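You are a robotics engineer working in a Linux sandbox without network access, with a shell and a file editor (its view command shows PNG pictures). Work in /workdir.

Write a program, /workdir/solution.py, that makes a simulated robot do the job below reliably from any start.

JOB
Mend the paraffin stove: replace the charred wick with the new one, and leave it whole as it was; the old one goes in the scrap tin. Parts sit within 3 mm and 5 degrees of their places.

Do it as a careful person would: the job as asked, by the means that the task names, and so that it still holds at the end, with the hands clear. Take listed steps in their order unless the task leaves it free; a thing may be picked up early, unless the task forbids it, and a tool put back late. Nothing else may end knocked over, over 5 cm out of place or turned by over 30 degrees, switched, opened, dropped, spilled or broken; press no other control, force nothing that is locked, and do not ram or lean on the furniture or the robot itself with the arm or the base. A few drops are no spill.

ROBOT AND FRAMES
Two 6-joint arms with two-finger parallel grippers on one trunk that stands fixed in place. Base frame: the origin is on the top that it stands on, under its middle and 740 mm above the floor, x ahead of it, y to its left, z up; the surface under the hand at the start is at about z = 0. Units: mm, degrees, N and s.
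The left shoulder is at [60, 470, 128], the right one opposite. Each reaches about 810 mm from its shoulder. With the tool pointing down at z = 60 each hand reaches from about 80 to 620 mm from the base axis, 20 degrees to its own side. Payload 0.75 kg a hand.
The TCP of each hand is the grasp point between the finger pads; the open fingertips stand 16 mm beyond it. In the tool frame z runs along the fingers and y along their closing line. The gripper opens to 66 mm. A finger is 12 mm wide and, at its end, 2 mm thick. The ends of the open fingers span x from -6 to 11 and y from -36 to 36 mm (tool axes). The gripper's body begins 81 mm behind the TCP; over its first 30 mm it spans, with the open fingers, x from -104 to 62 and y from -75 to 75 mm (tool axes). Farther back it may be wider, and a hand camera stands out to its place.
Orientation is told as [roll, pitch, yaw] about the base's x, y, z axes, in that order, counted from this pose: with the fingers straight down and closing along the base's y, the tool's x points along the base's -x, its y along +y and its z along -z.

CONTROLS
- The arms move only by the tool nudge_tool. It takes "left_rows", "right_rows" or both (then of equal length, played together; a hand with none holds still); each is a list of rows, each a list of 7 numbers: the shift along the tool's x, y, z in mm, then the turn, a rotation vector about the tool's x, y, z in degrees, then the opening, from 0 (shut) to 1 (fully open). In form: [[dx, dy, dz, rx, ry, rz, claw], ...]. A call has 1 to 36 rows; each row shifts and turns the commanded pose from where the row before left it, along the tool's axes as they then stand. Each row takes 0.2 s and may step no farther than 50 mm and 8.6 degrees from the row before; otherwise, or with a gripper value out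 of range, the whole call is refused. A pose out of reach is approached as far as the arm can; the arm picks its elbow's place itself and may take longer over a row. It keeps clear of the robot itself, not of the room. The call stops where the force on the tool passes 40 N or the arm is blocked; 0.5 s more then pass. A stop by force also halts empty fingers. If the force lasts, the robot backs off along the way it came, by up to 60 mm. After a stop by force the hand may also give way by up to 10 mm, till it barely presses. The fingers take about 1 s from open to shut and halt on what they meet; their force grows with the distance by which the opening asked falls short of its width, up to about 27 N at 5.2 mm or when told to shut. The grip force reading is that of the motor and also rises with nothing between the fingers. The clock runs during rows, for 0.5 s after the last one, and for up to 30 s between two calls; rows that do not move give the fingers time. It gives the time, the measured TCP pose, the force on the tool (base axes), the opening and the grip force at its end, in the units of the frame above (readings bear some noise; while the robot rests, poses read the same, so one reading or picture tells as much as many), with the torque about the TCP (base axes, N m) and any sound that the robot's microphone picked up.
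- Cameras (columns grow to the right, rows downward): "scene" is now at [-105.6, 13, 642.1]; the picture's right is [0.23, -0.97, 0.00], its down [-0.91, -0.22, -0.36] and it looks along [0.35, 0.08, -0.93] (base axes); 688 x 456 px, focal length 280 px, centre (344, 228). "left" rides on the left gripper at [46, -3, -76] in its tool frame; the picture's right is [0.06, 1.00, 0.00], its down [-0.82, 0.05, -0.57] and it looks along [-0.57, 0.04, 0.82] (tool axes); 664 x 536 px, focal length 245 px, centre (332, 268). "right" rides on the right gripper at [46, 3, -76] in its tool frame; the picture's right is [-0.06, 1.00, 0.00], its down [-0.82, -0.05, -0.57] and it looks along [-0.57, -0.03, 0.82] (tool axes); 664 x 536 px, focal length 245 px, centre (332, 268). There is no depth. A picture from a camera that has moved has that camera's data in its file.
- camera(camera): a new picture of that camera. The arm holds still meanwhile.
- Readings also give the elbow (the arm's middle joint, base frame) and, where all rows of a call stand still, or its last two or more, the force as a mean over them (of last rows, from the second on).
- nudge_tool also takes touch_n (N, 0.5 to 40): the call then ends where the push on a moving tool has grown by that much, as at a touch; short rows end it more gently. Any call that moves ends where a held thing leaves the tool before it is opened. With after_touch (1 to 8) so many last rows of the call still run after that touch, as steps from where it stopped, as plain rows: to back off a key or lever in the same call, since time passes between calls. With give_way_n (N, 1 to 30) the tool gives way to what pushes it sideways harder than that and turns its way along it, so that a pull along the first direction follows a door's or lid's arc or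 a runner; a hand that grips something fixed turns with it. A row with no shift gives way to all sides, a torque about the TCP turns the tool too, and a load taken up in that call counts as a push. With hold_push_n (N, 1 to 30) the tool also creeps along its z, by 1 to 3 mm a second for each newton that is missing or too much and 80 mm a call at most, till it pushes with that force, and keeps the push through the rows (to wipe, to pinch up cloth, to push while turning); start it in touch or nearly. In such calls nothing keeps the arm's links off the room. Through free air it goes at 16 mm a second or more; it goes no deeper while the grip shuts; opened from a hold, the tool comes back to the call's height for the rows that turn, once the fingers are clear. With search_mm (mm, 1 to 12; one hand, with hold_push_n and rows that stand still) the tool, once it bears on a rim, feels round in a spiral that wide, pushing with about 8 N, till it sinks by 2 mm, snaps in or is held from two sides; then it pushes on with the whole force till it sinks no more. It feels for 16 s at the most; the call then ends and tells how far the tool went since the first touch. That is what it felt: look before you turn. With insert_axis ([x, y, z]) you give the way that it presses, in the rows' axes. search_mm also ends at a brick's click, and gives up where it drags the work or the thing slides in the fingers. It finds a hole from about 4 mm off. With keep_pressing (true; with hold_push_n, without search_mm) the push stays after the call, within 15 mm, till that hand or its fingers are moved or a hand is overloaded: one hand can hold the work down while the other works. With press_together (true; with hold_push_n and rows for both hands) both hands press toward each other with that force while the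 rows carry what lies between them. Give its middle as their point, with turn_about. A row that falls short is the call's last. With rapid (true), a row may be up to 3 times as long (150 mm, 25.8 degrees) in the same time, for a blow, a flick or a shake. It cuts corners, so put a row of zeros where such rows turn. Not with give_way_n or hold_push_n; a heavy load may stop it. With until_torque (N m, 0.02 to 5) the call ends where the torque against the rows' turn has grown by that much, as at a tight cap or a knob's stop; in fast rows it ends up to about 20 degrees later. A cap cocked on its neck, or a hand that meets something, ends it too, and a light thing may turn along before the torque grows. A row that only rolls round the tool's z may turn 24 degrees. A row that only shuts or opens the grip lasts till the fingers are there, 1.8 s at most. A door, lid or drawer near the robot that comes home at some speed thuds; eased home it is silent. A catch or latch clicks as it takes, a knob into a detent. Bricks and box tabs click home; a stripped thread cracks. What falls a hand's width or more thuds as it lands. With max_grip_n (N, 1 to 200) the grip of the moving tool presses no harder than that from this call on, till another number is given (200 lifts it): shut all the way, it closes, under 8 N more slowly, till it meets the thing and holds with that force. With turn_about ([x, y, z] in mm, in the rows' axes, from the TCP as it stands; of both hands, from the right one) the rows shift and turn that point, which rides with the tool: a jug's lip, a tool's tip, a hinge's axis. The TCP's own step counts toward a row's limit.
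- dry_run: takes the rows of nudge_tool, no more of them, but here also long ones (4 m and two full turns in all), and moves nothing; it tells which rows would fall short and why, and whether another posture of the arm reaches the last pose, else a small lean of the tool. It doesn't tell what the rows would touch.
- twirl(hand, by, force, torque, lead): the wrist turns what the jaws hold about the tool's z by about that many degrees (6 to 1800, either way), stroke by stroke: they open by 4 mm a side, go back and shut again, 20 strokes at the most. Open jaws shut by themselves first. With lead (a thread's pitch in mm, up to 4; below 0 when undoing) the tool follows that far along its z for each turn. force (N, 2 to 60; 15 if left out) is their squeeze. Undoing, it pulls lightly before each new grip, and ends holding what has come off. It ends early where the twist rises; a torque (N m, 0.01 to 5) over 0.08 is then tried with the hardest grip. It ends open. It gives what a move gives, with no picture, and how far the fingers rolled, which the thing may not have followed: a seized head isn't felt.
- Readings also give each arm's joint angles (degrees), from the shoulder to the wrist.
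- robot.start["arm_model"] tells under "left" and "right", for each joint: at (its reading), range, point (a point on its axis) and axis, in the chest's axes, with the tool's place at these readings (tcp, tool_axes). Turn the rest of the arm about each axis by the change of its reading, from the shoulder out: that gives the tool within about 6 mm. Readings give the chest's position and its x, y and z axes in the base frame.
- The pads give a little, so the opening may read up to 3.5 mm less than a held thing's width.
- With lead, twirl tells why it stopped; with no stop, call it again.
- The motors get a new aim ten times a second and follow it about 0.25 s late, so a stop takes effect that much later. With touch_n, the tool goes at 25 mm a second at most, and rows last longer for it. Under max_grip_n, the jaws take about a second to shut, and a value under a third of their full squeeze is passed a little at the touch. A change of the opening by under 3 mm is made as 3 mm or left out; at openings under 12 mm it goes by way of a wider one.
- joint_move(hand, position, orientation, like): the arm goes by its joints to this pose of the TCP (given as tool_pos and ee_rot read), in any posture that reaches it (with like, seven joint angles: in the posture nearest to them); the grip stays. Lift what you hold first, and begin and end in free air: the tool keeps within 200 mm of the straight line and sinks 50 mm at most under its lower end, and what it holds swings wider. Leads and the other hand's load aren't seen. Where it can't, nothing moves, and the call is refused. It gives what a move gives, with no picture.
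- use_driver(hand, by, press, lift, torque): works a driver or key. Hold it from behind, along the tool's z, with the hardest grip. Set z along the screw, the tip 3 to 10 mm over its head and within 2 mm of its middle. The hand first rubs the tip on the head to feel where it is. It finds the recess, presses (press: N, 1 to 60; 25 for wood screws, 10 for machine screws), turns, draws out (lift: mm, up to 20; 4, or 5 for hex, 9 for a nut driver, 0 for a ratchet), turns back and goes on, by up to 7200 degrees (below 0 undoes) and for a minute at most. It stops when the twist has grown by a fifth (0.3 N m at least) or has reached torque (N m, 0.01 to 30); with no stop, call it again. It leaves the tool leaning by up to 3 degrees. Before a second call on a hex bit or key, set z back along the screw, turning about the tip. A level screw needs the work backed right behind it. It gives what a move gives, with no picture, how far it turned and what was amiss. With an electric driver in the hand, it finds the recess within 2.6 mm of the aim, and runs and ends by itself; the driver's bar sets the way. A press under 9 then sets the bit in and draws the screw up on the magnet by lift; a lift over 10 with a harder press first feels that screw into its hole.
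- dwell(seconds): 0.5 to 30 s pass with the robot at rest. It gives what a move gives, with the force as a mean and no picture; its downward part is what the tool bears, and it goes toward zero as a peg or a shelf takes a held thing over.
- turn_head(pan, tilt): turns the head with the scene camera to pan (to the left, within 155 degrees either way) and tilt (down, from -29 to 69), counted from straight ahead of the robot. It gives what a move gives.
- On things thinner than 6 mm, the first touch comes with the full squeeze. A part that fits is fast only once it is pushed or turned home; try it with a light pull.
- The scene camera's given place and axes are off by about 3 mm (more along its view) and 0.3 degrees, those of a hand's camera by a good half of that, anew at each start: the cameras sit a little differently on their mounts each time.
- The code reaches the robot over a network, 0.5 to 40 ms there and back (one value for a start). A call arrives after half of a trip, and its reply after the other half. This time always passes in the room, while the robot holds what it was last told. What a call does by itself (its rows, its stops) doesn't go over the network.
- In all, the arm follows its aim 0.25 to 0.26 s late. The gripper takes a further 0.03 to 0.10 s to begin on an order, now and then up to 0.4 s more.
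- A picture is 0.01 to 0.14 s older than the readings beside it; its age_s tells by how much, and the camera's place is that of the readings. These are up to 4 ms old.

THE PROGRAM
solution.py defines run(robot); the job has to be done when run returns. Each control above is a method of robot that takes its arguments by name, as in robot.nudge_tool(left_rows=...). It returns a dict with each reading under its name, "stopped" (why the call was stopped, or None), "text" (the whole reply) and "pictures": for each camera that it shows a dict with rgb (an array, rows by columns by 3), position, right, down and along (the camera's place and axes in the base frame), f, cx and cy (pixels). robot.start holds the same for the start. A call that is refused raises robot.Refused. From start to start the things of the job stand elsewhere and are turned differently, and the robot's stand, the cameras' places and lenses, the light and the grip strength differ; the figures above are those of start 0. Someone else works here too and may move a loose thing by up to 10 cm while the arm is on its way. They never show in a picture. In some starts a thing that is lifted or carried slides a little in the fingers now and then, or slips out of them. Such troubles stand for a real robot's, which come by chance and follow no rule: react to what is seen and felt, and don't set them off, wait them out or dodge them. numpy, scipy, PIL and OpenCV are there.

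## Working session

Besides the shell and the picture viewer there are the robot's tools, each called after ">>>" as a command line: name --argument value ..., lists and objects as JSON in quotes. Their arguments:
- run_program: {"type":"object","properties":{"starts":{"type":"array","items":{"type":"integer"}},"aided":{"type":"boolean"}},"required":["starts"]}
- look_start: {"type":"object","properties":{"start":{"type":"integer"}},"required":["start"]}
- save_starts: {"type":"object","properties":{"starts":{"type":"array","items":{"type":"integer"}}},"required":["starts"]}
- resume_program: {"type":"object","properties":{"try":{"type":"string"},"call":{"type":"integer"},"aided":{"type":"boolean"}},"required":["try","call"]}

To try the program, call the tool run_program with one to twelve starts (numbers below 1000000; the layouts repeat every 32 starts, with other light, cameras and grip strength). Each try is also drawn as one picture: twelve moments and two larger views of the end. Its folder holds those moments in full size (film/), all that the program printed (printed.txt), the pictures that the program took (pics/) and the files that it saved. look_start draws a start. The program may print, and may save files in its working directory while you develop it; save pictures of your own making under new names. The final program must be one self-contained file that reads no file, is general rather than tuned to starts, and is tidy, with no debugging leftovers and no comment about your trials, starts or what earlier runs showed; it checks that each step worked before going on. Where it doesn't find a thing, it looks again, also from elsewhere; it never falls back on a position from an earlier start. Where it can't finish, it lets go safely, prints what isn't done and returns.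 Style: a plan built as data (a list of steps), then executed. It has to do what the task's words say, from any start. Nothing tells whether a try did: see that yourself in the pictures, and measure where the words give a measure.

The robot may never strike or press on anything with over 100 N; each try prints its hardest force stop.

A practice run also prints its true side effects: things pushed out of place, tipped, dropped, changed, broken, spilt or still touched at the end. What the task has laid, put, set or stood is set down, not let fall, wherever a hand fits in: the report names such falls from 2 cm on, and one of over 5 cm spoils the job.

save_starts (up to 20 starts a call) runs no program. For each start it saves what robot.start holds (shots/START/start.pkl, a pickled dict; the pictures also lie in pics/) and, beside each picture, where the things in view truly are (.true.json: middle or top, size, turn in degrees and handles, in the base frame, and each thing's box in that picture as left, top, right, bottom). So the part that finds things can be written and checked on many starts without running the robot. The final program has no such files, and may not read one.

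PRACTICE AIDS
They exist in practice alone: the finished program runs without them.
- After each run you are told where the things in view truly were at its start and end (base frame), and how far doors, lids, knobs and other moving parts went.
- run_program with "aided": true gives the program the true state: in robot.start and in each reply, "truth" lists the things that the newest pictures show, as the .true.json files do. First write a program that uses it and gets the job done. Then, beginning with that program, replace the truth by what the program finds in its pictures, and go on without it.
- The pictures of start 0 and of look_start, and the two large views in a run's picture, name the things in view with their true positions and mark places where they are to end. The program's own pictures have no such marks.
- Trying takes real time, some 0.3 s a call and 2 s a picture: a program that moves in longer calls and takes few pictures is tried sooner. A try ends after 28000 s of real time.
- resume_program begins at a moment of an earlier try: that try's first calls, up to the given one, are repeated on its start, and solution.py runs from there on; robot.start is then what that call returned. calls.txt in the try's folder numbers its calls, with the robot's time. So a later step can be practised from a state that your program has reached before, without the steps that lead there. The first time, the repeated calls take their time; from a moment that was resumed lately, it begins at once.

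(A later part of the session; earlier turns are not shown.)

```bash
cd /workdir && cat src/e_table.py
```

```text
# ---------------------------------------------------------------- the table and what stands on it

WORK_MIDDLE, WORK_REACH = np.array([260.0, 0.0, 0.0]), np.array([340.0, 560.0])
HEAD_POSES = ((0, 62), (22, 56), (-22, 56), (0, 69))


def standing(mm, degrees=3.0):
    """How loosely a thing that stands on a level top is known."""
    return spread((0, 0, degrees), (mm, mm, 0))


class Table:
    """Where things are, as the head's camera sees them, and where there is room between them."""

    def __init__(self, rig, hands):
        self.rig, self.hands = rig, hands
        self.stove, self.tin, self.leaflet = Thing("stove", TANK), Thing("scrap tin", TIN), Thing("leaflet", LEAFLET)
        self.parts = {name: Thing(name, fit.shape) for name, fit in PARTS.items()}
        self.head = None
        self.spots = WORK_MIDDLE + flat_grid(WORK_REACH + 100, 10)
        self.bare = np.zeros(len(self.spots), bool)

    def things(self):
        """Everything whose place is known and that no hand holds."""
        held = [hand.held for hand in self.hands]
        return [t for t in (self.stove, self.leaflet, self.tin, *self.parts.values())
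                if t.pose is not None and t not in held]

    def near(self, place):
        return [t for t in self.things() if np.linalg.norm((t.place - place)[:2]) < 130 + min(t.shape.radius, 100)]

    def group(self, thing):
        """The thing that stands on the table, and all that it bears."""
        base = thing.base or thing
        return [base] + [t for t in self.things() if t.base is base]

    def seat(self, part):
        return raised(self.stove.pose, part.fit.seat)

    def top(self, base, without):
        """How high a group of things stands, one of them apart."""
        return max(t.place[2] + t.shape.height for t in self.group(base) if t is not without) if base else 0.0

    def shift(self, base, foot):
        motion = foot @ inverse(base.pose)
        for thing in self.group(base):
            thing.pose = motion @ thing.pose

    # -- seeing

    def look(self, head=HEAD_POSES[0]):
        if head != self.head:
            self.rig.call("turn_head", pan=head[0], tilt=head[1])
            self.head = head
        picture = self.rig.picture("scene")
        view, camera = View(picture), camera_pose(picture)
        balls = np.vstack([hand.bulk() for hand in self.hands])
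        view.mask_balls(carry(inverse(camera), balls[:, :3]), balls[:, 3] + 6)
        return view, camera

    def sweep(self, view, camera, group, middle, reach, yaws=None, least=0.5):
        """The best place within reach where a group of things shows and nothing else stands."""
        base = group[0]
        others = [t for t in self.things() if t not in self.group(base)]
        items = [(t.shape, np.eye(4) if t is base else inverse(base.pose) @ t.pose) for t in group]
        if yaws is None:
            yaws = np.arange(0, 180 if base is self.tin else 90, 7.5) if any(t.shape.lines for t in group) else [0]
        for match, foot in view.sweep(items, camera, middle, reach, yaws, grain=2 + int(base.shape.radius / 60),
                                      others=[(t.shape, inverse(camera) @ t.pose) for t in others]):
            if match.merit > least and all(t.shape.distance(carry(inverse(t.pose), foot[:3, 3:].T + 5 * UP))[0] > 12
                                           for t in others):
                return foot
        return None

    def find_stove(self, view, camera):
        """Finds the whole stove: its place by the tank and the drum, then its turn by the pan support."""
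        self.stove.pose = np.eye(4)
        for part in self.parts.values():
            if part.name != "new wick":
                part.base, part.pose = self.stove, self.seat(part)
        outside = [self.stove, self.parts["drum"], self.parts["pan support"]]
        foot = self.sweep(view, camera, outside[:2], WORK_MIDDLE, WORK_REACH)
        if foot is not None:
            foot = self.sweep(view, camera, outside, foot[:3, 3], 1)
        if foot is not None:
            self.shift(self.stove, upright(foot[:3, 3], wrapped(heading(foot), 90)))
        return foot is not None

    def find_all(self):
        """Finds the whole stove and the things round it, and where the table is bare."""
        stove_found, loose = False, [self.leaflet, self.tin, self.parts["new wick"]]
        for head in HEAD_POSES:
            view, camera = self.look(head)
            stove_found = stove_found or self.find_stove(view, camera)
            for thing in loose:
                if stove_found and thing.pose is None:
                    yaws = np.arange(-90, 91, 4) if thing is self.leaflet else None
                    thing.pose = self.sweep(view, camera, [thing], WORK_MIDDLE, WORK_REACH, yaws)
            self.note_bare(view, camera)
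            if all(thing.pose is not None for thing in loose):
                return
        missing = [t.name for t in loose[1:] if t.pose is None] if stove_found else ["stove"]
        if missing:
            raise Trouble("can't find the " + " or the ".join(missing))

    def note_bare(self, view, camera):
        """Notes the spots that show the colour which most of the table has."""
        points = carry(inverse(camera), self.spots)
        shown, colours = view.shows(points), np.log(view.image[view.cells(points)] + 4)
        tints = np.c_[np.diff(colours, axis=1), colours.mean(1) / 8]
        near = shown & np.all(np.abs(self.spots - WORK_MIDDLE)[:, :2] < 0.7 * WORK_REACH, axis=1)
        self.bare |= shown & (np.linalg.norm(tints - np.median(tints[near], axis=0), axis=1) < 0.14)

    def refresh(self):
        """Follows things that have been moved, as far as they are in sight; tells whether any were."""
        view, camera = self.look()
        moved = False
        for base in [t for t in self.things() if t.base is None]:
            group, by_foot = self.group(base), into_camera(camera, base.place)
            outside = [base] + sorted(group[1:], key=lambda t: -t.shape.radius)[:2]
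            items, others = ([(t.shape, inverse(camera) @ t.pose) for t in things]
                             for things in (outside, [t for t in self.near(base.place) if t not in group]))
            here = view.match(items, by_foot @ spread((0.3, 0.3, 2), 3.5) @ by_foot.T, others)
            if here.merit < 0.55:
                turns = range(-15, 16, 5) if any(t.shape.lines for t in outside) else (0,)
                foot = self.sweep(view, camera, outside, base.place, 115, np.add(heading(base.pose), turns),
                                  least=max(0.55, here.merit + 0.15))
                if foot is not None and np.linalg.norm(foot[:3, 3] - base.place) > 8:
                    print(f"the {base.name} has been moved")
                    self.shift(base, foot)
                    moved = True
        return moved

    # -- room

    def clearance(self, hand, tools, gap, load=None, ignore=(), slack=0.0):
        """For each tool pose, the room round the arm and a (shape, hold) load; None if one is out of reach."""
        joints = np.array([joints_for(hand.side, T) for T in tools])
        if min(map(ease, joints)) < slack:
            return None
        upper, balls = map(np.array, zip(*(arm_balls(hand.side, q, gap) for q in joints)))
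        if load:
            bulk = load[0].bulk()
            balls = np.concatenate([balls, [moved_balls(T @ load[1], bulk) for T in tools]], axis=1)
        flat = balls.reshape(-1, 4)
        fixed = np.vstack([TRUNK_BALLS, *(other.bulk() for other in self.hands if other is not hand)])
        gaps = [(cdist(flat[:, :3], fixed[:, :3]) - fixed[:, 3]).min(1), flat[:, 2] + 25,
                np.concatenate([(cdist(b[:, :3], u[:8, :3]) - u[:8, 3]).min(1) for b, u in zip(balls, upper)])]
        gaps += [t.shape.distance(carry(inverse(t.pose), flat[:, :3])) for t in self.things() if t not in ignore]
        return (np.min(gaps, axis=0) - flat[:, 3]).reshape(len(tools), -1).min(1)

    def route(self, hand, goal):
        """Tool poses along a short and roomy way to the goal."""
        start, best, most = hand.pose(), None, 5.0
        slack = min(0.0, ease(joints_for(hand.side, start)) - 2)
        ways = [(corners, by_joints) for corners in sorted(self.ways(start, goal), key=way_length)
                for by_joints in (False, True)]
        for corners, by_joints in ways:
            tools = [T for A, B in zip(corners, corners[1:])
                     for T in (swing(hand.side, A, B) if by_joints else steps(A, B, 20.0))]
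            room = self.clearance(hand, tools, hand.read("finger_gap"), hand.burden(), slack=slack)
            if room is None or np.abs(np.diff([joints_for(hand.side, T) for T in [start, *tools]], axis=0)).max() > 30:
                continue
            if hand.held and max(tilt(T @ hand.hold) for T in tools) > max(tilt(hand.load()), tilt(goal @ hand.hold)) + 8:
                continue
            from_ends = cdist([T[:3, 3] for T in tools], [start[:3, 3], goal[:3, 3]]).min(1)
            room = (room + np.maximum(22 - 0.25 * from_ends, 0)).min()
            if room > most + 2:
                best, most = tools, room
            if most > 32:
                break
        if best is None:
            raise Trouble(f"the {hand.side} hand has no free way")
        return best

    @staticmethod
    def ways(start, goal):
        yield [start, goal]
        low, high = sorted([start[2, 3], goal[2, 3]])
        for top in high + np.array([0, 30, 70, 120]):
            up, over = raised(start, top - start[2, 3]), raised(goal, top - goal[2, 3])
            yield from ([start, up, goal], [start, over, goal], [start, up, over, goal])
        chance = np.random.default_rng(0)
        for _ in range(200):
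            corners = [between(start, goal, share) for share in np.sort(chance.uniform(-0.1, 1.1, 2)).clip(0, 1)]
            for T in corners:
                T[:3, 3] = *(T[:2, 3] + chance.normal(0, 55, 2)), chance.uniform(low, high + 90)
            yield [start, *corners, goal]

    def parking(self, part, busy, side):
        """Bare spots and their costs, the best first: roomy, handy for one arm, clear of the busy balls."""
        rows = len(np.unique(self.spots[:, 1]))
        bare = cv2.medianBlur(self.bare.reshape(rows, -1).astype(np.uint8), 3)
        room = 10 * cv2.distanceTransform(bare, cv2.DIST_L2, 5).ravel() + 10
        for thing in self.things():
            if thing is not part:
                room = np.minimum(room, thing.shape.distance(carry(inverse(thing.pose), self.spots + 10 * UP)))
        low = np.vstack([TRUNK_BALLS, busy])
        low = low[low[:, 2] - low[:, 3] < part.shape.height + 25]
        room = np.minimum(room, (cdist(self.spots[:, :2], low[:, :2]) - low[:, 3]).min(1) + 10) - part.shape.radius
        stretch = np.abs(np.linalg.norm((self.spots - shoulder(side))[:, :2], axis=1) - 440)
        cost = (np.maximum(65 - room, 0) / 15 + np.maximum(stretch - 70, 0) / 50
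                + np.linalg.norm(self.spots - self.stove.place, axis=1) / 250)
        cost[(room < 18) | (stretch > 200)] = np.inf
        while cost.min() < np.inf:
            spot = self.spots[cost.argmin()]
            yield cost.min(), spot
            cost[np.linalg.norm(self.spots - spot, axis=1) < 35] = np.inf


def swing(side, A, B):
    """Poses on the way from A to B on which the joints turn evenly, without A."""
    first, last = joints_for(side, A), joints_for(side, B)
    count = 1 + int(np.abs(last - first).max() / 3)
    return [forward(side, q) for q in np.linspace(first, last, count + 1)[1:-1]] + [B]


def way_length(corners):
    return np.linalg.norm(np.diff([T[:3, 3] for T in corners], axis=0), axis=1).sum()
```

```bash
cd /workdir && cat src/f_job.py; cat dev/hooks.py dev/x0.py dev/mk.sh
```

```text
# ---------------------------------------------------------------- the job

@dataclass(frozen=True)
class Step:
    part: str
    target: str  # "table", "scrap tin" or "stove"
    side: str  # the hand that is tried first


def make_plan():
    stripped = [("pan support", "right"), ("drum", "left"), ("flame spreader", "right"),
                ("outer flame tube", "right"), ("inner flame tube", "right"), ("collar", "right")]
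    return [*(Step(part, "table", side) for part, side in stripped),
            Step("charred wick", "scrap tin", "right"),
            Step("new wick", "stove", "left"),
            *(Step(part, "stove", side) for part, side in reversed(stripped))]


@dataclass
class Move:
    """One way to carry a part to a place."""
    cost: float
    hand: Hand
    grip: np.ndarray  # the tool's pose in the part's frame
    base: Thing  # the stove, the tin, or None for the table
    spot: np.ndarray  # the part's pose on that base

    @property
    def goal(self):
        return self.base.pose @ self.spot if self.base else self.spot


TRIES = 6
HOVER = 14.0  # the room under a part that is carried over something
TIN_FLOOR = 4.0
HOME = np.array([250.0, 420.0, 350.0])
EXACT = np.zeros((6, 6))


def misfit(T, goal):
    """How far a part is from a pose: sideways, upward, and in tilt."""
    off = inverse(goal) @ T
    return math.hypot(*off[:2, 3]), off[2, 3], tilt(off)


class Job:
    def __init__(self, robot):
        self.rig = Rig(robot)
        self.hands = {side: Hand(self.rig, side, robot.start["pictures"][side]) for side in SIDES}
        self.table = Table(self.rig, list(self.hands.values()))
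        self.mishaps = []  # tool poses at which something went wrong

    def other(self, hand):
        return next(other for other in self.hands.values() if other is not hand)

    def holder(self, part):
        return next((hand for hand in self.hands.values() if hand.held is part), None)

    # -- the steps

    def prepare(self):
        """Finds everything, and lets each hand learn its own errors from a safe distance."""
        for hand in self.hands.values():
            hand.calibrate(self.rig.robot.start["pictures"][hand.side])
        self.table.find_all()
        for hand in sorted(self.hands.values(), key=lambda hand: hand.side):
            self.rest(self.other(hand))
            for back, height, lean in ((220, 340, 35), (130, 310, 22)):
                self.travel(hand, self.lookout(hand, back, height, lean))
                self.sight(hand, self.table.stove, tries=2)

    def perform(self, step):
        part, troubles = self.table.parts[step.part], 0
        for _ in range(TRIES):
            try:
                if troubles:
                    self.recover(part, thorough=troubles > 1)
                for cover in [t for t in self.table.things() if t.base is part]:
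                    self.perform(Step(cover.name, "table", step.side))
                if not self.done(step):
                    move = self.choose(part, step)
                    if not move.hand.held:
                        self.take(move.hand, part, move.grip)
                    (self.fit if move.base is self.table.stove else self.set_down)(move.hand, part, move)
                if self.done(step):
                    return
            except Trouble as trouble:
                print(f"{part.name}: {trouble}")
                self.mishaps += [hand.pose() for hand in self.hands.values()]
                troubles += 1
        raise Trouble(f"the {part.name} doesn't get to the {step.target}")

    def done(self, step):
        part = self.table.parts[step.part]
        if part.pose is None or self.holder(part) or (part.base.name if part.base else "table") != step.target:
            return False
        if step.target == "stove":
            return self.seated(part)
        return step.target == "scrap tin" or tilt(part.pose) < 10

    def seated(self, part):
        sideways, height, slant = misfit(part.pose, self.table.seat(part))
        return sideways < 2.3 and abs(height) < 2 and slant < 3

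    def recover(self, part, thorough):
        """Backs off after any trouble, and finds out where things now are."""
        for hand in self.hands.values():
            if self.resting(hand) and not hand.held:
                continue
            hand.relax()
            hand.run([], rest=4)
            if hand.held and not hand.grips(hand.held):
                print(f"the {part.name} has slipped out")
                part.pose, hand.held = upright([*hand.load()[:2, 3], 0]), None
            if not hand.held:
                hand.set_gap(max(part.fit.opening, hand.read("finger_gap")))
            self.get_clear(hand)
        for hand in self.hands.values():
            if thorough or not hand.held:
                self.rest(hand)
        self.table.refresh()
        collar = self.table.parts["collar"]
        if part.pose is None and part.name == "charred wick":
            print("the charred wick may have come off inside the collar")
            part.pose, part.base, collar.base = collar.pose, None, part

    def finish(self):
        """Puts down whatever is still held, and takes the hands away."""
        for hand in self.hands.values():
            for action in (self.park_load, self.shed_load, self.rest):
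                try:
                    action(hand)
                except Trouble as trouble:
                    print(f"while leaving off: {trouble}")

    def park_load(self, hand):
        if hand.held:
            self.recover(hand.held, thorough=False)
        if hand.held:
            self.perform(Step(hand.held.name, "table", hand.side))

    def shed_load(self, hand):
        """Lowers a part till something bears it, wherever that is, and lets go."""
        if hand.held:
            hand.slide(hand.hold[:3, 3], -15, step=5)
            self.let_go(hand, None)

    # -- choosing

    def choose(self, part, step):
        """The best way to bring the part to its target, or else to a spot from which that can be done."""
        stove, tin, holder = self.table.stove, self.table.tin, self.holder(part)
        if part.pose is None:
            raise Trouble("it is nowhere to be seen")
        hands = [holder] if holder else sorted(self.hands.values(), key=lambda hand: hand.side != step.side)
        if step.target != "table":
            base, height = (stove, part.fit.seat) if step.target == "stove" else (tin, TIN_FLOOR)
            for hand in hands:
                self.rest(self.other(hand))
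                move = self.best_move(hand, part, base, pose(height * UP))
                if move:
                    return move
        for hand in hands:
            self.rest(self.other(hand))
            best = None
            for cost, spot in self.table.parking(part, self.working_room(), step.side):
                if best and cost + 0.5 > best.cost:
                    break
                best = self.best_move(hand, part, None, pose(spot), cost, best)
            if best:
                return best
        raise Trouble("no hand can get at it")

    def best_move(self, hand, part, base, spot, cost=0.0, best=None):
        """The handiest grip for both ends of a move; on the stove, a part is given its old turn if it can be."""
        fit = part.fit
        goal = base.pose @ spot if base else spot
        turns = {a: upright((0, 0, 0), a) for a in range(0, 360, 15)}
        square = {a: T for a, T in turns.items() if a % 90 == 0 or not fit.finned}
        keeps_turn = base is self.table.stove and part.name != "new wick"
        for grip_cost, grip in [(0, inverse(hand.hold))] if hand.held else fit.grips():
            if best and cost + grip_cost >= best.cost:
                break
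            puts = {b: self.awkwardness(hand, part, base, goal @ T, grip) for b, T in (square if base else turns).items()}
            if min(puts.values()) == math.inf:
                continue
            takes = {0: 0} if hand.held else {a: self.awkwardness(hand, part, part.base, part.pose, T @ grip)
                                              for a, T in square.items()}
            total, a, b = min((cost + grip_cost + takes[a] + puts[b] + 3 * (keeps_turn and a != b), a, b)
                              for a in takes for b in puts)
            if total < (best.cost if best else math.inf):
                best = Move(total, hand, turns[a] @ grip, base, spot @ turns[(b - a) % 360])
        return best

    def awkwardness(self, hand, part, base, place, grip):
        """What it costs to hold a part by this grip, from its place up to where it is clear of its base."""
        lift = max(self.table.top(base, part) + HOVER - place[2, 3], 45)
        tools = [raised(place, height) @ grip for height in (0, lift / 2, lift + 5)]
        joints = [joints_for(hand.side, T) for T in tools]
        spare = min(map(ease, joints))
        if spare < 3 or np.abs(joints[0][[3, 5]]).max() > 140:
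            return math.inf
        ignore = [part, *(self.table.group(base) if base else ())]
        room = self.table.clearance(hand, tools, part.fit.opening, ignore=ignore).min()
        if room < 6:
            return math.inf
        mishaps = sum(apart(T, tools[1], 200) < 70 for T in self.mishaps)
        return np.abs(joints[0][[3, 5]]).sum() / 70 + max(30 - room, 0) / 5 + max(15 - spare, 0) / 4 + mishaps

    def working_room(self):
        """The bulk of the arms at their lowest work, which parked parts must leave free."""
        table, balls = self.table, []
        wick = table.parts["new wick"]
        for side, thing, height in (("left", table.stove, 110), ("right", table.stove, 110),
                                    ("right", table.tin, 40), ("left", wick, 40)):
            if thing.pose is not None and thing.base is None:
                tool = pose(thing.place + height * UP, tool_axes(bearing(side, thing.place), 30))
                balls += arm_balls(side, joints_for(side, tool), FULL_GAP)
        return np.vstack(balls)

    # -- getting about

    def travel(self, hand, goal):
        if apart(hand.pose(), goal, 60) > 3:
            hand.follow(self.table.route(hand, goal))

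    @staticmethod
    def resting(hand):
        return np.linalg.norm(hand.pose()[:3, 3] - HOME * [1, SIDES[hand.side], 1]) < 30

    def rest(self, hand):
        """Takes a hand out of the other's way, and out of the head camera's."""
        if not self.resting(hand):
            place, lean = HOME * [1, SIDES[hand.side], 1], 180 - tilt(hand.pose()) if hand.held else 25
            self.travel(hand, pose(place, tool_axes(bearing(hand.side, place), lean)))

    def get_clear(self, hand, lift=0):
        """Lifts the fingers, or what they hold, straight up till they are clear of everything."""
        start = hand.pose()
        while lift < 200:
            room = self.table.clearance(hand, [raised(start, lift)], hand.read("finger_gap"), hand.burden())
            if room is None or room[0] >= HOVER - 2:
                break
            lift += 3
        for _ in range(3):
            if hand.slide(PAD, carry(start, PAD)[2] + lift):
                return
            hand.shake()
        raise Trouble(f"the {hand.side} hand doesn't come free")

    def lookout(self, hand, back, height, lean, swing=0):
        azimuth = bearing(hand.side, self.table.stove.place) + swing
        return pose(self.table.stove.place + turn("z", azimuth) @ [-back, 0, height], tool_axes(azimuth, lean))

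    # -- seeing

    def sight(self, hand, thing, view=None, looseness=EXACT, tries=1):
        """Finds the group that a thing belongs to, in the hand's camera."""
        for attempt in range(tries):
            others = self.table.near(thing.place) + [h.held for h in self.hands.values() if h.held]
            if hand.find(view or hand.look(), self.table.group(thing), others, looseness):
                return
            if attempt + 1 < tries:
                self.table.refresh()
        raise Trouble(f"the {hand.side} hand doesn't see the {thing.name}")

    def sight_load(self, hand, base):
        """Finds the part in the fingers, and the stove or tin under it."""
        part, view = hand.held, hand.look()
        others = self.table.near(hand.load()[:3, 3])
        if not (hand.find_load(view, others, spread(1.5, 1.5), 0.55) or hand.find_load(view, others, spread(6, 6))):
            raise Trouble("it can't be made out in the fingers")
        if base is self.table.tin:
            self.sight(hand, base, view, standing(4))
        elif base and not part.fit.pinched:
            self.sight(hand, base, view)
        elif base:
            watcher, part.pose = self.other(hand), hand.load()
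            view = watcher.look()
            self.sight(watcher, base, view)
            if not watcher.find(view, [part], others, spread(1.5, 4), pivot=part.fit.pads * UP):
                raise Trouble("the other hand doesn't see it")
            hand.learn_load(part.pose)

    def post_watcher(self, hand):
        """Sets a hand where its camera sees the foot of what the other one fits."""
        posts = [self.lookout(hand, back, height, 48, swing)
                 for swing in (0, 15, -15, 30, -30) for back in (140, 120) for height in (170, 200)]
        rooms = [self.table.clearance(hand, [post], FULL_GAP, slack=5) for post in posts]
        hand.set_gap(FULL_GAP)
        self.travel(hand, posts[np.argmax([-99 if room is None else min(room[0], 30) for room in rooms])])
        self.sight(hand, self.table.stove)

    # -- handling

    def take(self, hand, part, grip):
        fit = part.fit
        looseness = EXACT if part.base is self.table.stove else standing(4)
        over = carry(part.pose, part.shape.bulk()[:, :3])[:, 2].max() - carry(part.pose @ grip, PAD)[2] + 20
        hand.claw = fit.opening / FULL_GAP
        self.travel(hand, raised(part.pose @ grip, over + 15))
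        view = hand.look()
        self.sight(hand, part, view, looseness)
        if not hand.sees(view, part, self.table.near(part.place)):
            part.pose = None
            raise Trouble("it isn't in its place")
        hand.settle(hand.above(part.pose @ grip, PAD, over - 4), PAD, 1.0)
        self.sight(hand, part, looseness=looseness / 9)
        if not hand.creep(PAD, carry(part.pose @ grip, PAD), step=10):
            raise Trouble("the fingers are held up on their way down")
        self.sight(hand, part, looseness=looseness / 9)
        hand.trim(PAD, carry(part.pose @ grip, PAD), 0.7)
        hand.set_gap(0, max_grip_n=fit.force)
        if not hand.grips(part):
            raise Trouble("the fingers have missed it")
        hand.held, hand.hold, part.base = part, inverse(hand.pose()) @ part.pose, None
        self.get_clear(hand, 20)
        self.sight_load(hand, None)

    def let_go(self, hand, base):
        part = hand.held
        hand.relax()
        part.pose, part.base, hand.held = hand.load(), base, None
        hand.set_gap(part.fit.opening)
        self.get_clear(hand)

    def set_down(self, hand, part, move):
        """Stands the part on the table or in the tin."""
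        self.travel(hand, raised(move.goal, self.table.top(move.base, part) + 30) @ inverse(hand.hold))
        self.sight_load(hand, move.base)
        if not move.base and self.table.refresh():
            raise Trouble("its spot has to be chosen anew")
        foot = hand.hold[:3, 3]
        hand.settle(hand.above(move.goal @ inverse(hand.hold), foot, 16), foot, 2.0)
        if hand.creep(foot, move.goal[:3, 3] + 2 * UP, step=4):
            hand.slide(foot, -15, step=2.5, patience=3.5)
        if abs(hand.load()[2, 3] - move.goal[2, 3]) > 7:
            raise Trouble("it doesn't come to rest where it should")
        rested = upright([*hand.load()[:2, 3], move.goal[2, 3]], heading(hand.load()))
        self.let_go(hand, move.base)
        part.pose = rested
        if not hand.find(hand.look(), [part], self.table.near(part.place), standing(3)):
            raise Trouble("it isn't where it was set down")

    def fit(self, hand, part, move):
        """Lowers the part onto its seat on the stove."""
        fit, stove = part.fit, self.table.stove

        def at(height):
            return raised(move.goal, height - fit.seat) @ inverse(hand.hold)

        top = self.table.top(stove, part)
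        self.travel(hand, at(top + HOVER + 6))
        if fit.pinched:
            self.post_watcher(self.other(hand))
        self.sight_load(hand, stove)
        if top > fit.mouth + 20:
            hand.settle(at(top + HOVER - 4), hand.hold[:3, 3], 1.5)
            hand.glide(at(fit.mouth + 22))
            self.sight_load(hand, stove)
        for _ in range(4):
            if self.line_up(hand, move, at(fit.mouth - 2)) and self.push_home(hand, move):
                break
            hand.relax()
            hand.slide(hand.hold[:3, 3], fit.mouth + 7)
            self.sight_load(hand, stove)
        else:
            raise Trouble("it doesn't go onto its seat")
        self.let_go(hand, stove)
        self.inspect(hand, part)

    def line_up(self, hand, move, entered):
        """Brings the part upright and just over the mouth of its seat; False if it doesn't come to rest there."""
        foot = hand.hold[:3, 3]
        hand.settle(hand.above(entered, foot, 7), foot)
        for _ in range(4):
            self.sight_load(hand, move.base)
            sideways, _, slant = misfit(hand.load(), move.goal)
            if sideways < 0.6:
                return slant < 3
            hand.trim(hand.hold[:3, 3], move.goal[:3, 3] + (hand.held.fit.mouth + 5 - hand.held.fit.seat) * UP)
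        return sideways < 1.2 and slant < 3

    def push_home(self, hand, move):
        """Through the mouth, and down onto the middle of the seat; False if it isn't then seen to sit there."""
        fit, foot, seat = hand.held.fit, hand.hold[:3, 3], move.goal[:3, 3]
        if not hand.creep(foot, seat + max(fit.mouth - 8 - fit.seat, 3) * UP, step=3):
            return False
        for _ in range(3):
            if hand.load()[2, 3] < fit.seat + 6 or hand.slide(foot, fit.seat + 5):
                break
            hand.shake()
        else:
            return False
        self.sight_load(hand, move.base)
        for _ in range(3):
            if misfit(hand.load(), move.goal)[0] > 0.9:
                hand.trim(hand.hold[:3, 3], seat + 3 * UP, tolerance=0.6, tries=3)
            hand.creep(hand.hold[:3, 3], seat, step=2)
            self.sight_load(hand, move.base)
            sideways, height, _ = misfit(hand.load(), move.goal)
            if sideways < 1.3 and height < 2:
                return True
        return sideways < 2 and height < 2.5

    def inspect(self, hand, part):
        """Measures how a part sits on the stove, now that it is let go."""
        view, seat = hand.look(), upright(self.table.seat(part)[:3, 3], heading(part.pose))
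        rest = [t for t in self.table.group(part) if t is not part]
        part.pose = seat
        hand.find(view, rest, [part], EXACT)
        if not hand.find(view, [part], rest, spread(2, 2)):
            raise Trouble("it isn't seen on its seat")
        if self.seated(part):
            part.pose = upright([*(seat[:2, 3] + part.place[:2]) / 2, seat[2, 3]], heading(part.pose))


def run(robot):
    job, plan = Job(robot), make_plan()
    try:
        job.prepare()
        while plan:
            job.perform(plan[0])
            print(f"{plan[0].part}: at the {plan.pop(0).target}")
    except Trouble as trouble:
        print(f"stopped: {trouble}")
        print("not done: " + "; ".join(f"{step.part} to the {step.target}" for step in plan))
    job.finish()

# ======== development hooks (never part of the final program)
import pickle as _pk, time as _tm
np.set_printoptions(precision=2, suppress=True, linewidth=220)
DBG = dict(n=0, log=[], tag='', depth=0, calls=[])
_F, _print = [], print
def _dbg(*a):
    if not _F: _F.append(open('debug.txt', 'w'))
    _print(*a, file=_F[0], flush=True)
def print(*a):
    _dbg('##', DBG['n'], *a)
    if ': at the' not in str(a[0]): _print(DBG['n'], *a)
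_call, _pic, _match = Rig.call, Rig.picture, View.match
def _c(self, name, **k):
    DBG['n'] += 1; r = _call(self, name, **k)
    DBG['calls'].append(dict(n=DBG['n'], name=name, args=k, held=[h.held and h.held.name for h in HANDS], slack=None, r={a: b for a, b in r.items() if a not in ('pictures', 'text', 'truth')}))
    if r.get('stopped'): print('   !! call', DBG['n'], 'stopped:', r['stopped'])
    for line in r['text'].split('\n'):
        if not line.startswith(('time:', 'left', 'right', 'chest', 'head pan')) and line.strip() and not line.startswith(('truth', 'stopped')): print('   !! call', DBG['n'], line[:300])
    return r
def _p(self, cam):
    DBG['n'] += 1; r = self.robot.camera(camera=cam); DBG['pic'] = (DBG['n'], cam); _truth(r.get('truth')); return r['pictures'][cam]
_T = {}
def _truth(ts):
    if isinstance(ts, dict): ts = ts.get('things')
    for t in ts or ():
        p = t.get('centre') or t.get('top') or (0, 0, 0); v = (*[round(x) for x in p], round(t.get('yaw') or 0), round(t.get('tilt') or 0))
        if _T.get(t['name']) != v: _dbg('        T', t['name'], v)
        _T[t['name']] = v
def _names(): return {id(v): k for k, v in globals().items() if isinstance(v, Shape)}
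def _m(self, items, cov, others=(), **k):
    f = _match(self, items, cov, others, **k); nm = _names()
    enc = lambda its: [(nm.get(id(s)), T) for s, T in its]
    DBG['log'].append(dict(pic=DBG.get('pic'), items=enc(items), others=enc(others), cov=cov, X=f.motion, score=f.score, free=np.packbits(self.free), sum=float(self.image.sum())))
    x = untwist(f.motion); c = items[0][1][:3, 3]
    _dbg(f"        m{len(DBG['log'])-1} {DBG.get('pic')} {'+'.join(str(nm.get(id(s)))[:3] for s, _ in items)} sc {f.score:.2f} seen {f.seen:.2f} sur {f.surprise:.1f} rot {np.degrees(np.linalg.norm(x[:3])):.1f} d {carry(f.motion, c) - c}")
    return f
Rig.call, Rig.picture, View.match = _c, _p, _m
def _state(h):
    s = f"pad {carry(h.pose(), PAD).round(1)} lag {(h.pose()[:3, 3] - h.pose_at(h.aim)[:3, 3]).round(1)} F {np.round(h.read('contact_force'))} gap {h.read('finger_gap')}"
    if h.held:
        L = h.load(); s += f" load {L[:3, 3].round(1)} tilt {(L[:2, 2] * 57.3).round(1)} yaw {heading(L):.0f}"
    return s
def _trace(cls, name, hand=lambda s, a: s):
    f = getattr(cls, name)
    def g(self, *a, **k):
        n = DBG['n']; r = f(self, *a, **k)
        if DBG['n'] > n: _dbg(f"   {n}-{DBG['n']} {hand(self, a).side[0]} {name} {r if isinstance(r, (bool, np.bool_)) else ''} {_state(hand(self, a))}")
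        return r
    setattr(cls, name, g)
for _n in ('settle', 'creep', 'slide', 'shake', 'relax', 'set_gap'): _trace(Hand, _n)
for _n in ('travel', 'sight_load', 'line_up', 'push_home', 'inspect'): _trace(Job, _n, lambda s, a: a[0])
_ch = Job.choose
def _choose(s, part, step):
    m = _ch(s, part, step)
    def az(T): return round(wrapped(heading(T @ pose(rotation=FINGERS_DOWN)) - bearing(m.hand.side, T[:3, 3])))
    _dbg(f"== {DBG['n']} {part.name}->{step.target} {m.hand.side} cost {m.cost:.1f} lean {180-tilt(m.grip):.0f} az {az(part.pose@m.grip)} {az(m.goal@m.grip)} from {part.place.round()} goal {m.goal[:3,3].round(1)} yaw {heading(m.goal):.0f}")
    return m
Job.choose = _choose
HANDS = []
_hi = Hand.__init__
def _init(s, *a):
    _hi(s, *a); HANDS.append(s)
Hand.__init__ = _init
_run = run
def run(robot):
    DBG['calls'].append(dict(n=0, name='start', args={}, held=[None, None], slack=None, r={a: b for a, b in robot.start.items() if a not in ('pictures', 'text', 'truth')}))
    try: _run(robot)
    finally: _pk.dump(DBG['calls'], open('calls.pkl', 'wb')); _pk.dump(DBG['log'], open('log.pkl', 'wb')); _dbg('cpu', _tm.process_time())

#!/bin/bash
# usage: mk.sh [experiment.py] ; builds solution.py (with hooks) and dev/S.py (library only)
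cd /workdir
cat src/*.py > dev/S.py
cat src/*.py $1 dev/hooks.py > solution.py
python3 -c "import ast;ast.parse(open('solution.py').read())"
```

>>> run_program --starts '[2,5,30,6]' --aided true

```text
start 2: the program ran to its end; ended at 898 s after 683 calls; force stops 0; side effects: none; picture: runs/019_start2/film.png
truly, at the start (base frame, mm): new wick middle [2.0, 251.0, 26.0], turned 83.0 degrees; flame spreader middle [170.0, 100.0, 204.0], turned -90.0 degrees; stove drum middle [170.0, 100.0, 158.0], turned -90.0 degrees; pan support middle [170.0, 100.0, 249.0], turned -90.0 degrees; stove scrap top [70.0, -158.0, 4.0], turned -98.0 degrees; leaflet middle [452.0, 446.0, 133.0], turned -71.0 degrees
truly, at the end (base frame, mm): flame spreader middle [172.0, 95.0, 204.0], turned -89.0 degrees; stove drum middle [171.0, 96.0, 158.0], turned -96.0 degrees; pan support middle [172.0, 95.0, 249.0], turned -91.0 degrees; charred wick middle [71.0, -157.0, 30.0], turned -54.0 degrees; stove scrap top [70.0, -158.0, 4.0], turned -98.0 degrees; leaflet middle [452.0, 446.0, 133.0], turned -71.0 degrees
335 collar: the right hand doesn't see the collar
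340 the collar has been moved

start 5: the program ran to its end; ended at 831 s after 625 calls; force stops 0; side effects: none; picture: runs/019_start5/film.png
truly, at the start (base frame, mm): new wick middle [99.0, 265.0, 26.0], turned -70.0 degrees; flame spreader middle [170.0, 100.0, 204.0], turned -90.0 degrees; stove drum middle [170.0, 100.0, 158.0], turned -90.0 degrees; pan support middle [170.0, 100.0, 249.0], turned -90.0 degrees; stove scrap top [21.0, -281.0, 4.0], turned -79.0 degrees; leaflet middle [464.0, 300.0, 133.0], turned -100.0 degrees; paraffin stove middle [170.0, 91.0, 58.0], turned -90.0 degrees
truly, at the end (base frame, mm): flame spreader middle [170.0, 101.0, 204.0], turned -90.0 degrees; stove drum middle [170.0, 101.0, 158.0], turned -88.0 degrees; pan support middle [171.0, 100.0, 249.0], turned -91.0 degrees; charred wick middle [22.0, -279.0, 30.0], turned 10.0 degrees; stove scrap top [21.0, -280.0, 4.0], turned -79.0 degrees; leaflet middle [464.0, 300.0, 133.0], turned -100.0 degrees; scrap tin middle [21.0, -280.0, 15.0], turned -79.0 degrees

start 30: the program ran to its end; ended at 935 s after 705 calls; force stops 0; side effects: none; picture: runs/019_start30/film.png
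truly, at the start (base frame, mm): new wick middle [2.0, 312.0, 26.0], turned -117.0 degrees; flame spreader middle [170.0, 100.0, 204.0], turned -90.0 degrees; stove drum middle [170.0, 100.0, 158.0], turned -90.0 degrees; pan support middle [170.0, 100.0, 249.0], turned -90.0 degrees; stove scrap top [76.0, -218.0, 4.0], turned -64.0 degrees; leaflet middle [411.0, 462.0, 133.0], turned -108.0 degrees; paraffin stove middle [170.0, 91.0, 58.0], turned -90.0 degrees
truly, at the end (base frame, mm): flame spreader middle [170.0, 100.0, 204.0], turned -91.0 degrees; stove drum middle [170.0, 101.0, 158.0], turned -89.0 degrees; pan support middle [171.0, 102.0, 249.0], turned -91.0 degrees; charred wick middle [72.0, -215.0, 30.0], turned -78.0 degrees; stove scrap top [76.0, -218.0, 4.0], turned -64.0 degrees; leaflet middle [411.0, 462.0, 133.0], turned -108.0 degrees; scrap tin middle [76.0, -218.0, 15.0], turned -64.0 degrees

start 6: the program ran to its end; ended at 1015 s after 730 calls; force stops 0; side effects: none; picture: runs/019_start6/film.png
truly, at the start (base frame, mm): new wick middle [109.0, 280.0, 26.0], turned 131.0 degrees; flame spreader middle [170.0, 100.0, 204.0], turned -90.0 degrees; stove drum middle [170.0, 100.0, 158.0], turned -90.0 degrees; pan support middle [170.0, 100.0, 249.0], turned -90.0 degrees; stove scrap top [37.0, -252.0, 4.0], turned -120.0 degrees; leaflet middle [409.0, 424.0, 133.0], turned -95.0 degrees
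truly, at the end (base frame, mm): flame spreader middle [171.0, 101.0, 204.0], turned -108.0 degrees; stove drum middle [171.0, 101.0, 158.0], turned -90.0 degrees; pan support middle [172.0, 101.0, 249.0], turned -90.0 degrees; charred wick middle [39.0, -252.0, 30.0], turned -90.0 degrees; stove scrap top [37.0, -252.0, 4.0], turned -120.0 degrees; leaflet middle [409.0, 424.0, 133.0], turned -95.0 degrees; scrap tin middle [37.0, -252.0, 15.0], turned -120.0 degrees
234 collar: it doesn't come to rest where it should
245 collar: it doesn't come to rest where it should
272 charred wick: it isn't in its place
278 the charred wick may have come off inside the collar
557    !! call 557 stopped: stopped in row 3 (right hand): the held thing left the tool; the commanded pose is now the measured one
557 flame spreader: the right hand was stopped: stopped in row 3 (right hand): the held thing left the tool; the commanded pose is now the measured one
559 the flame spreader has slipped out
571 flame spreader: the right hand doesn't see the flame spreader
577 the flame spreader has been moved
```

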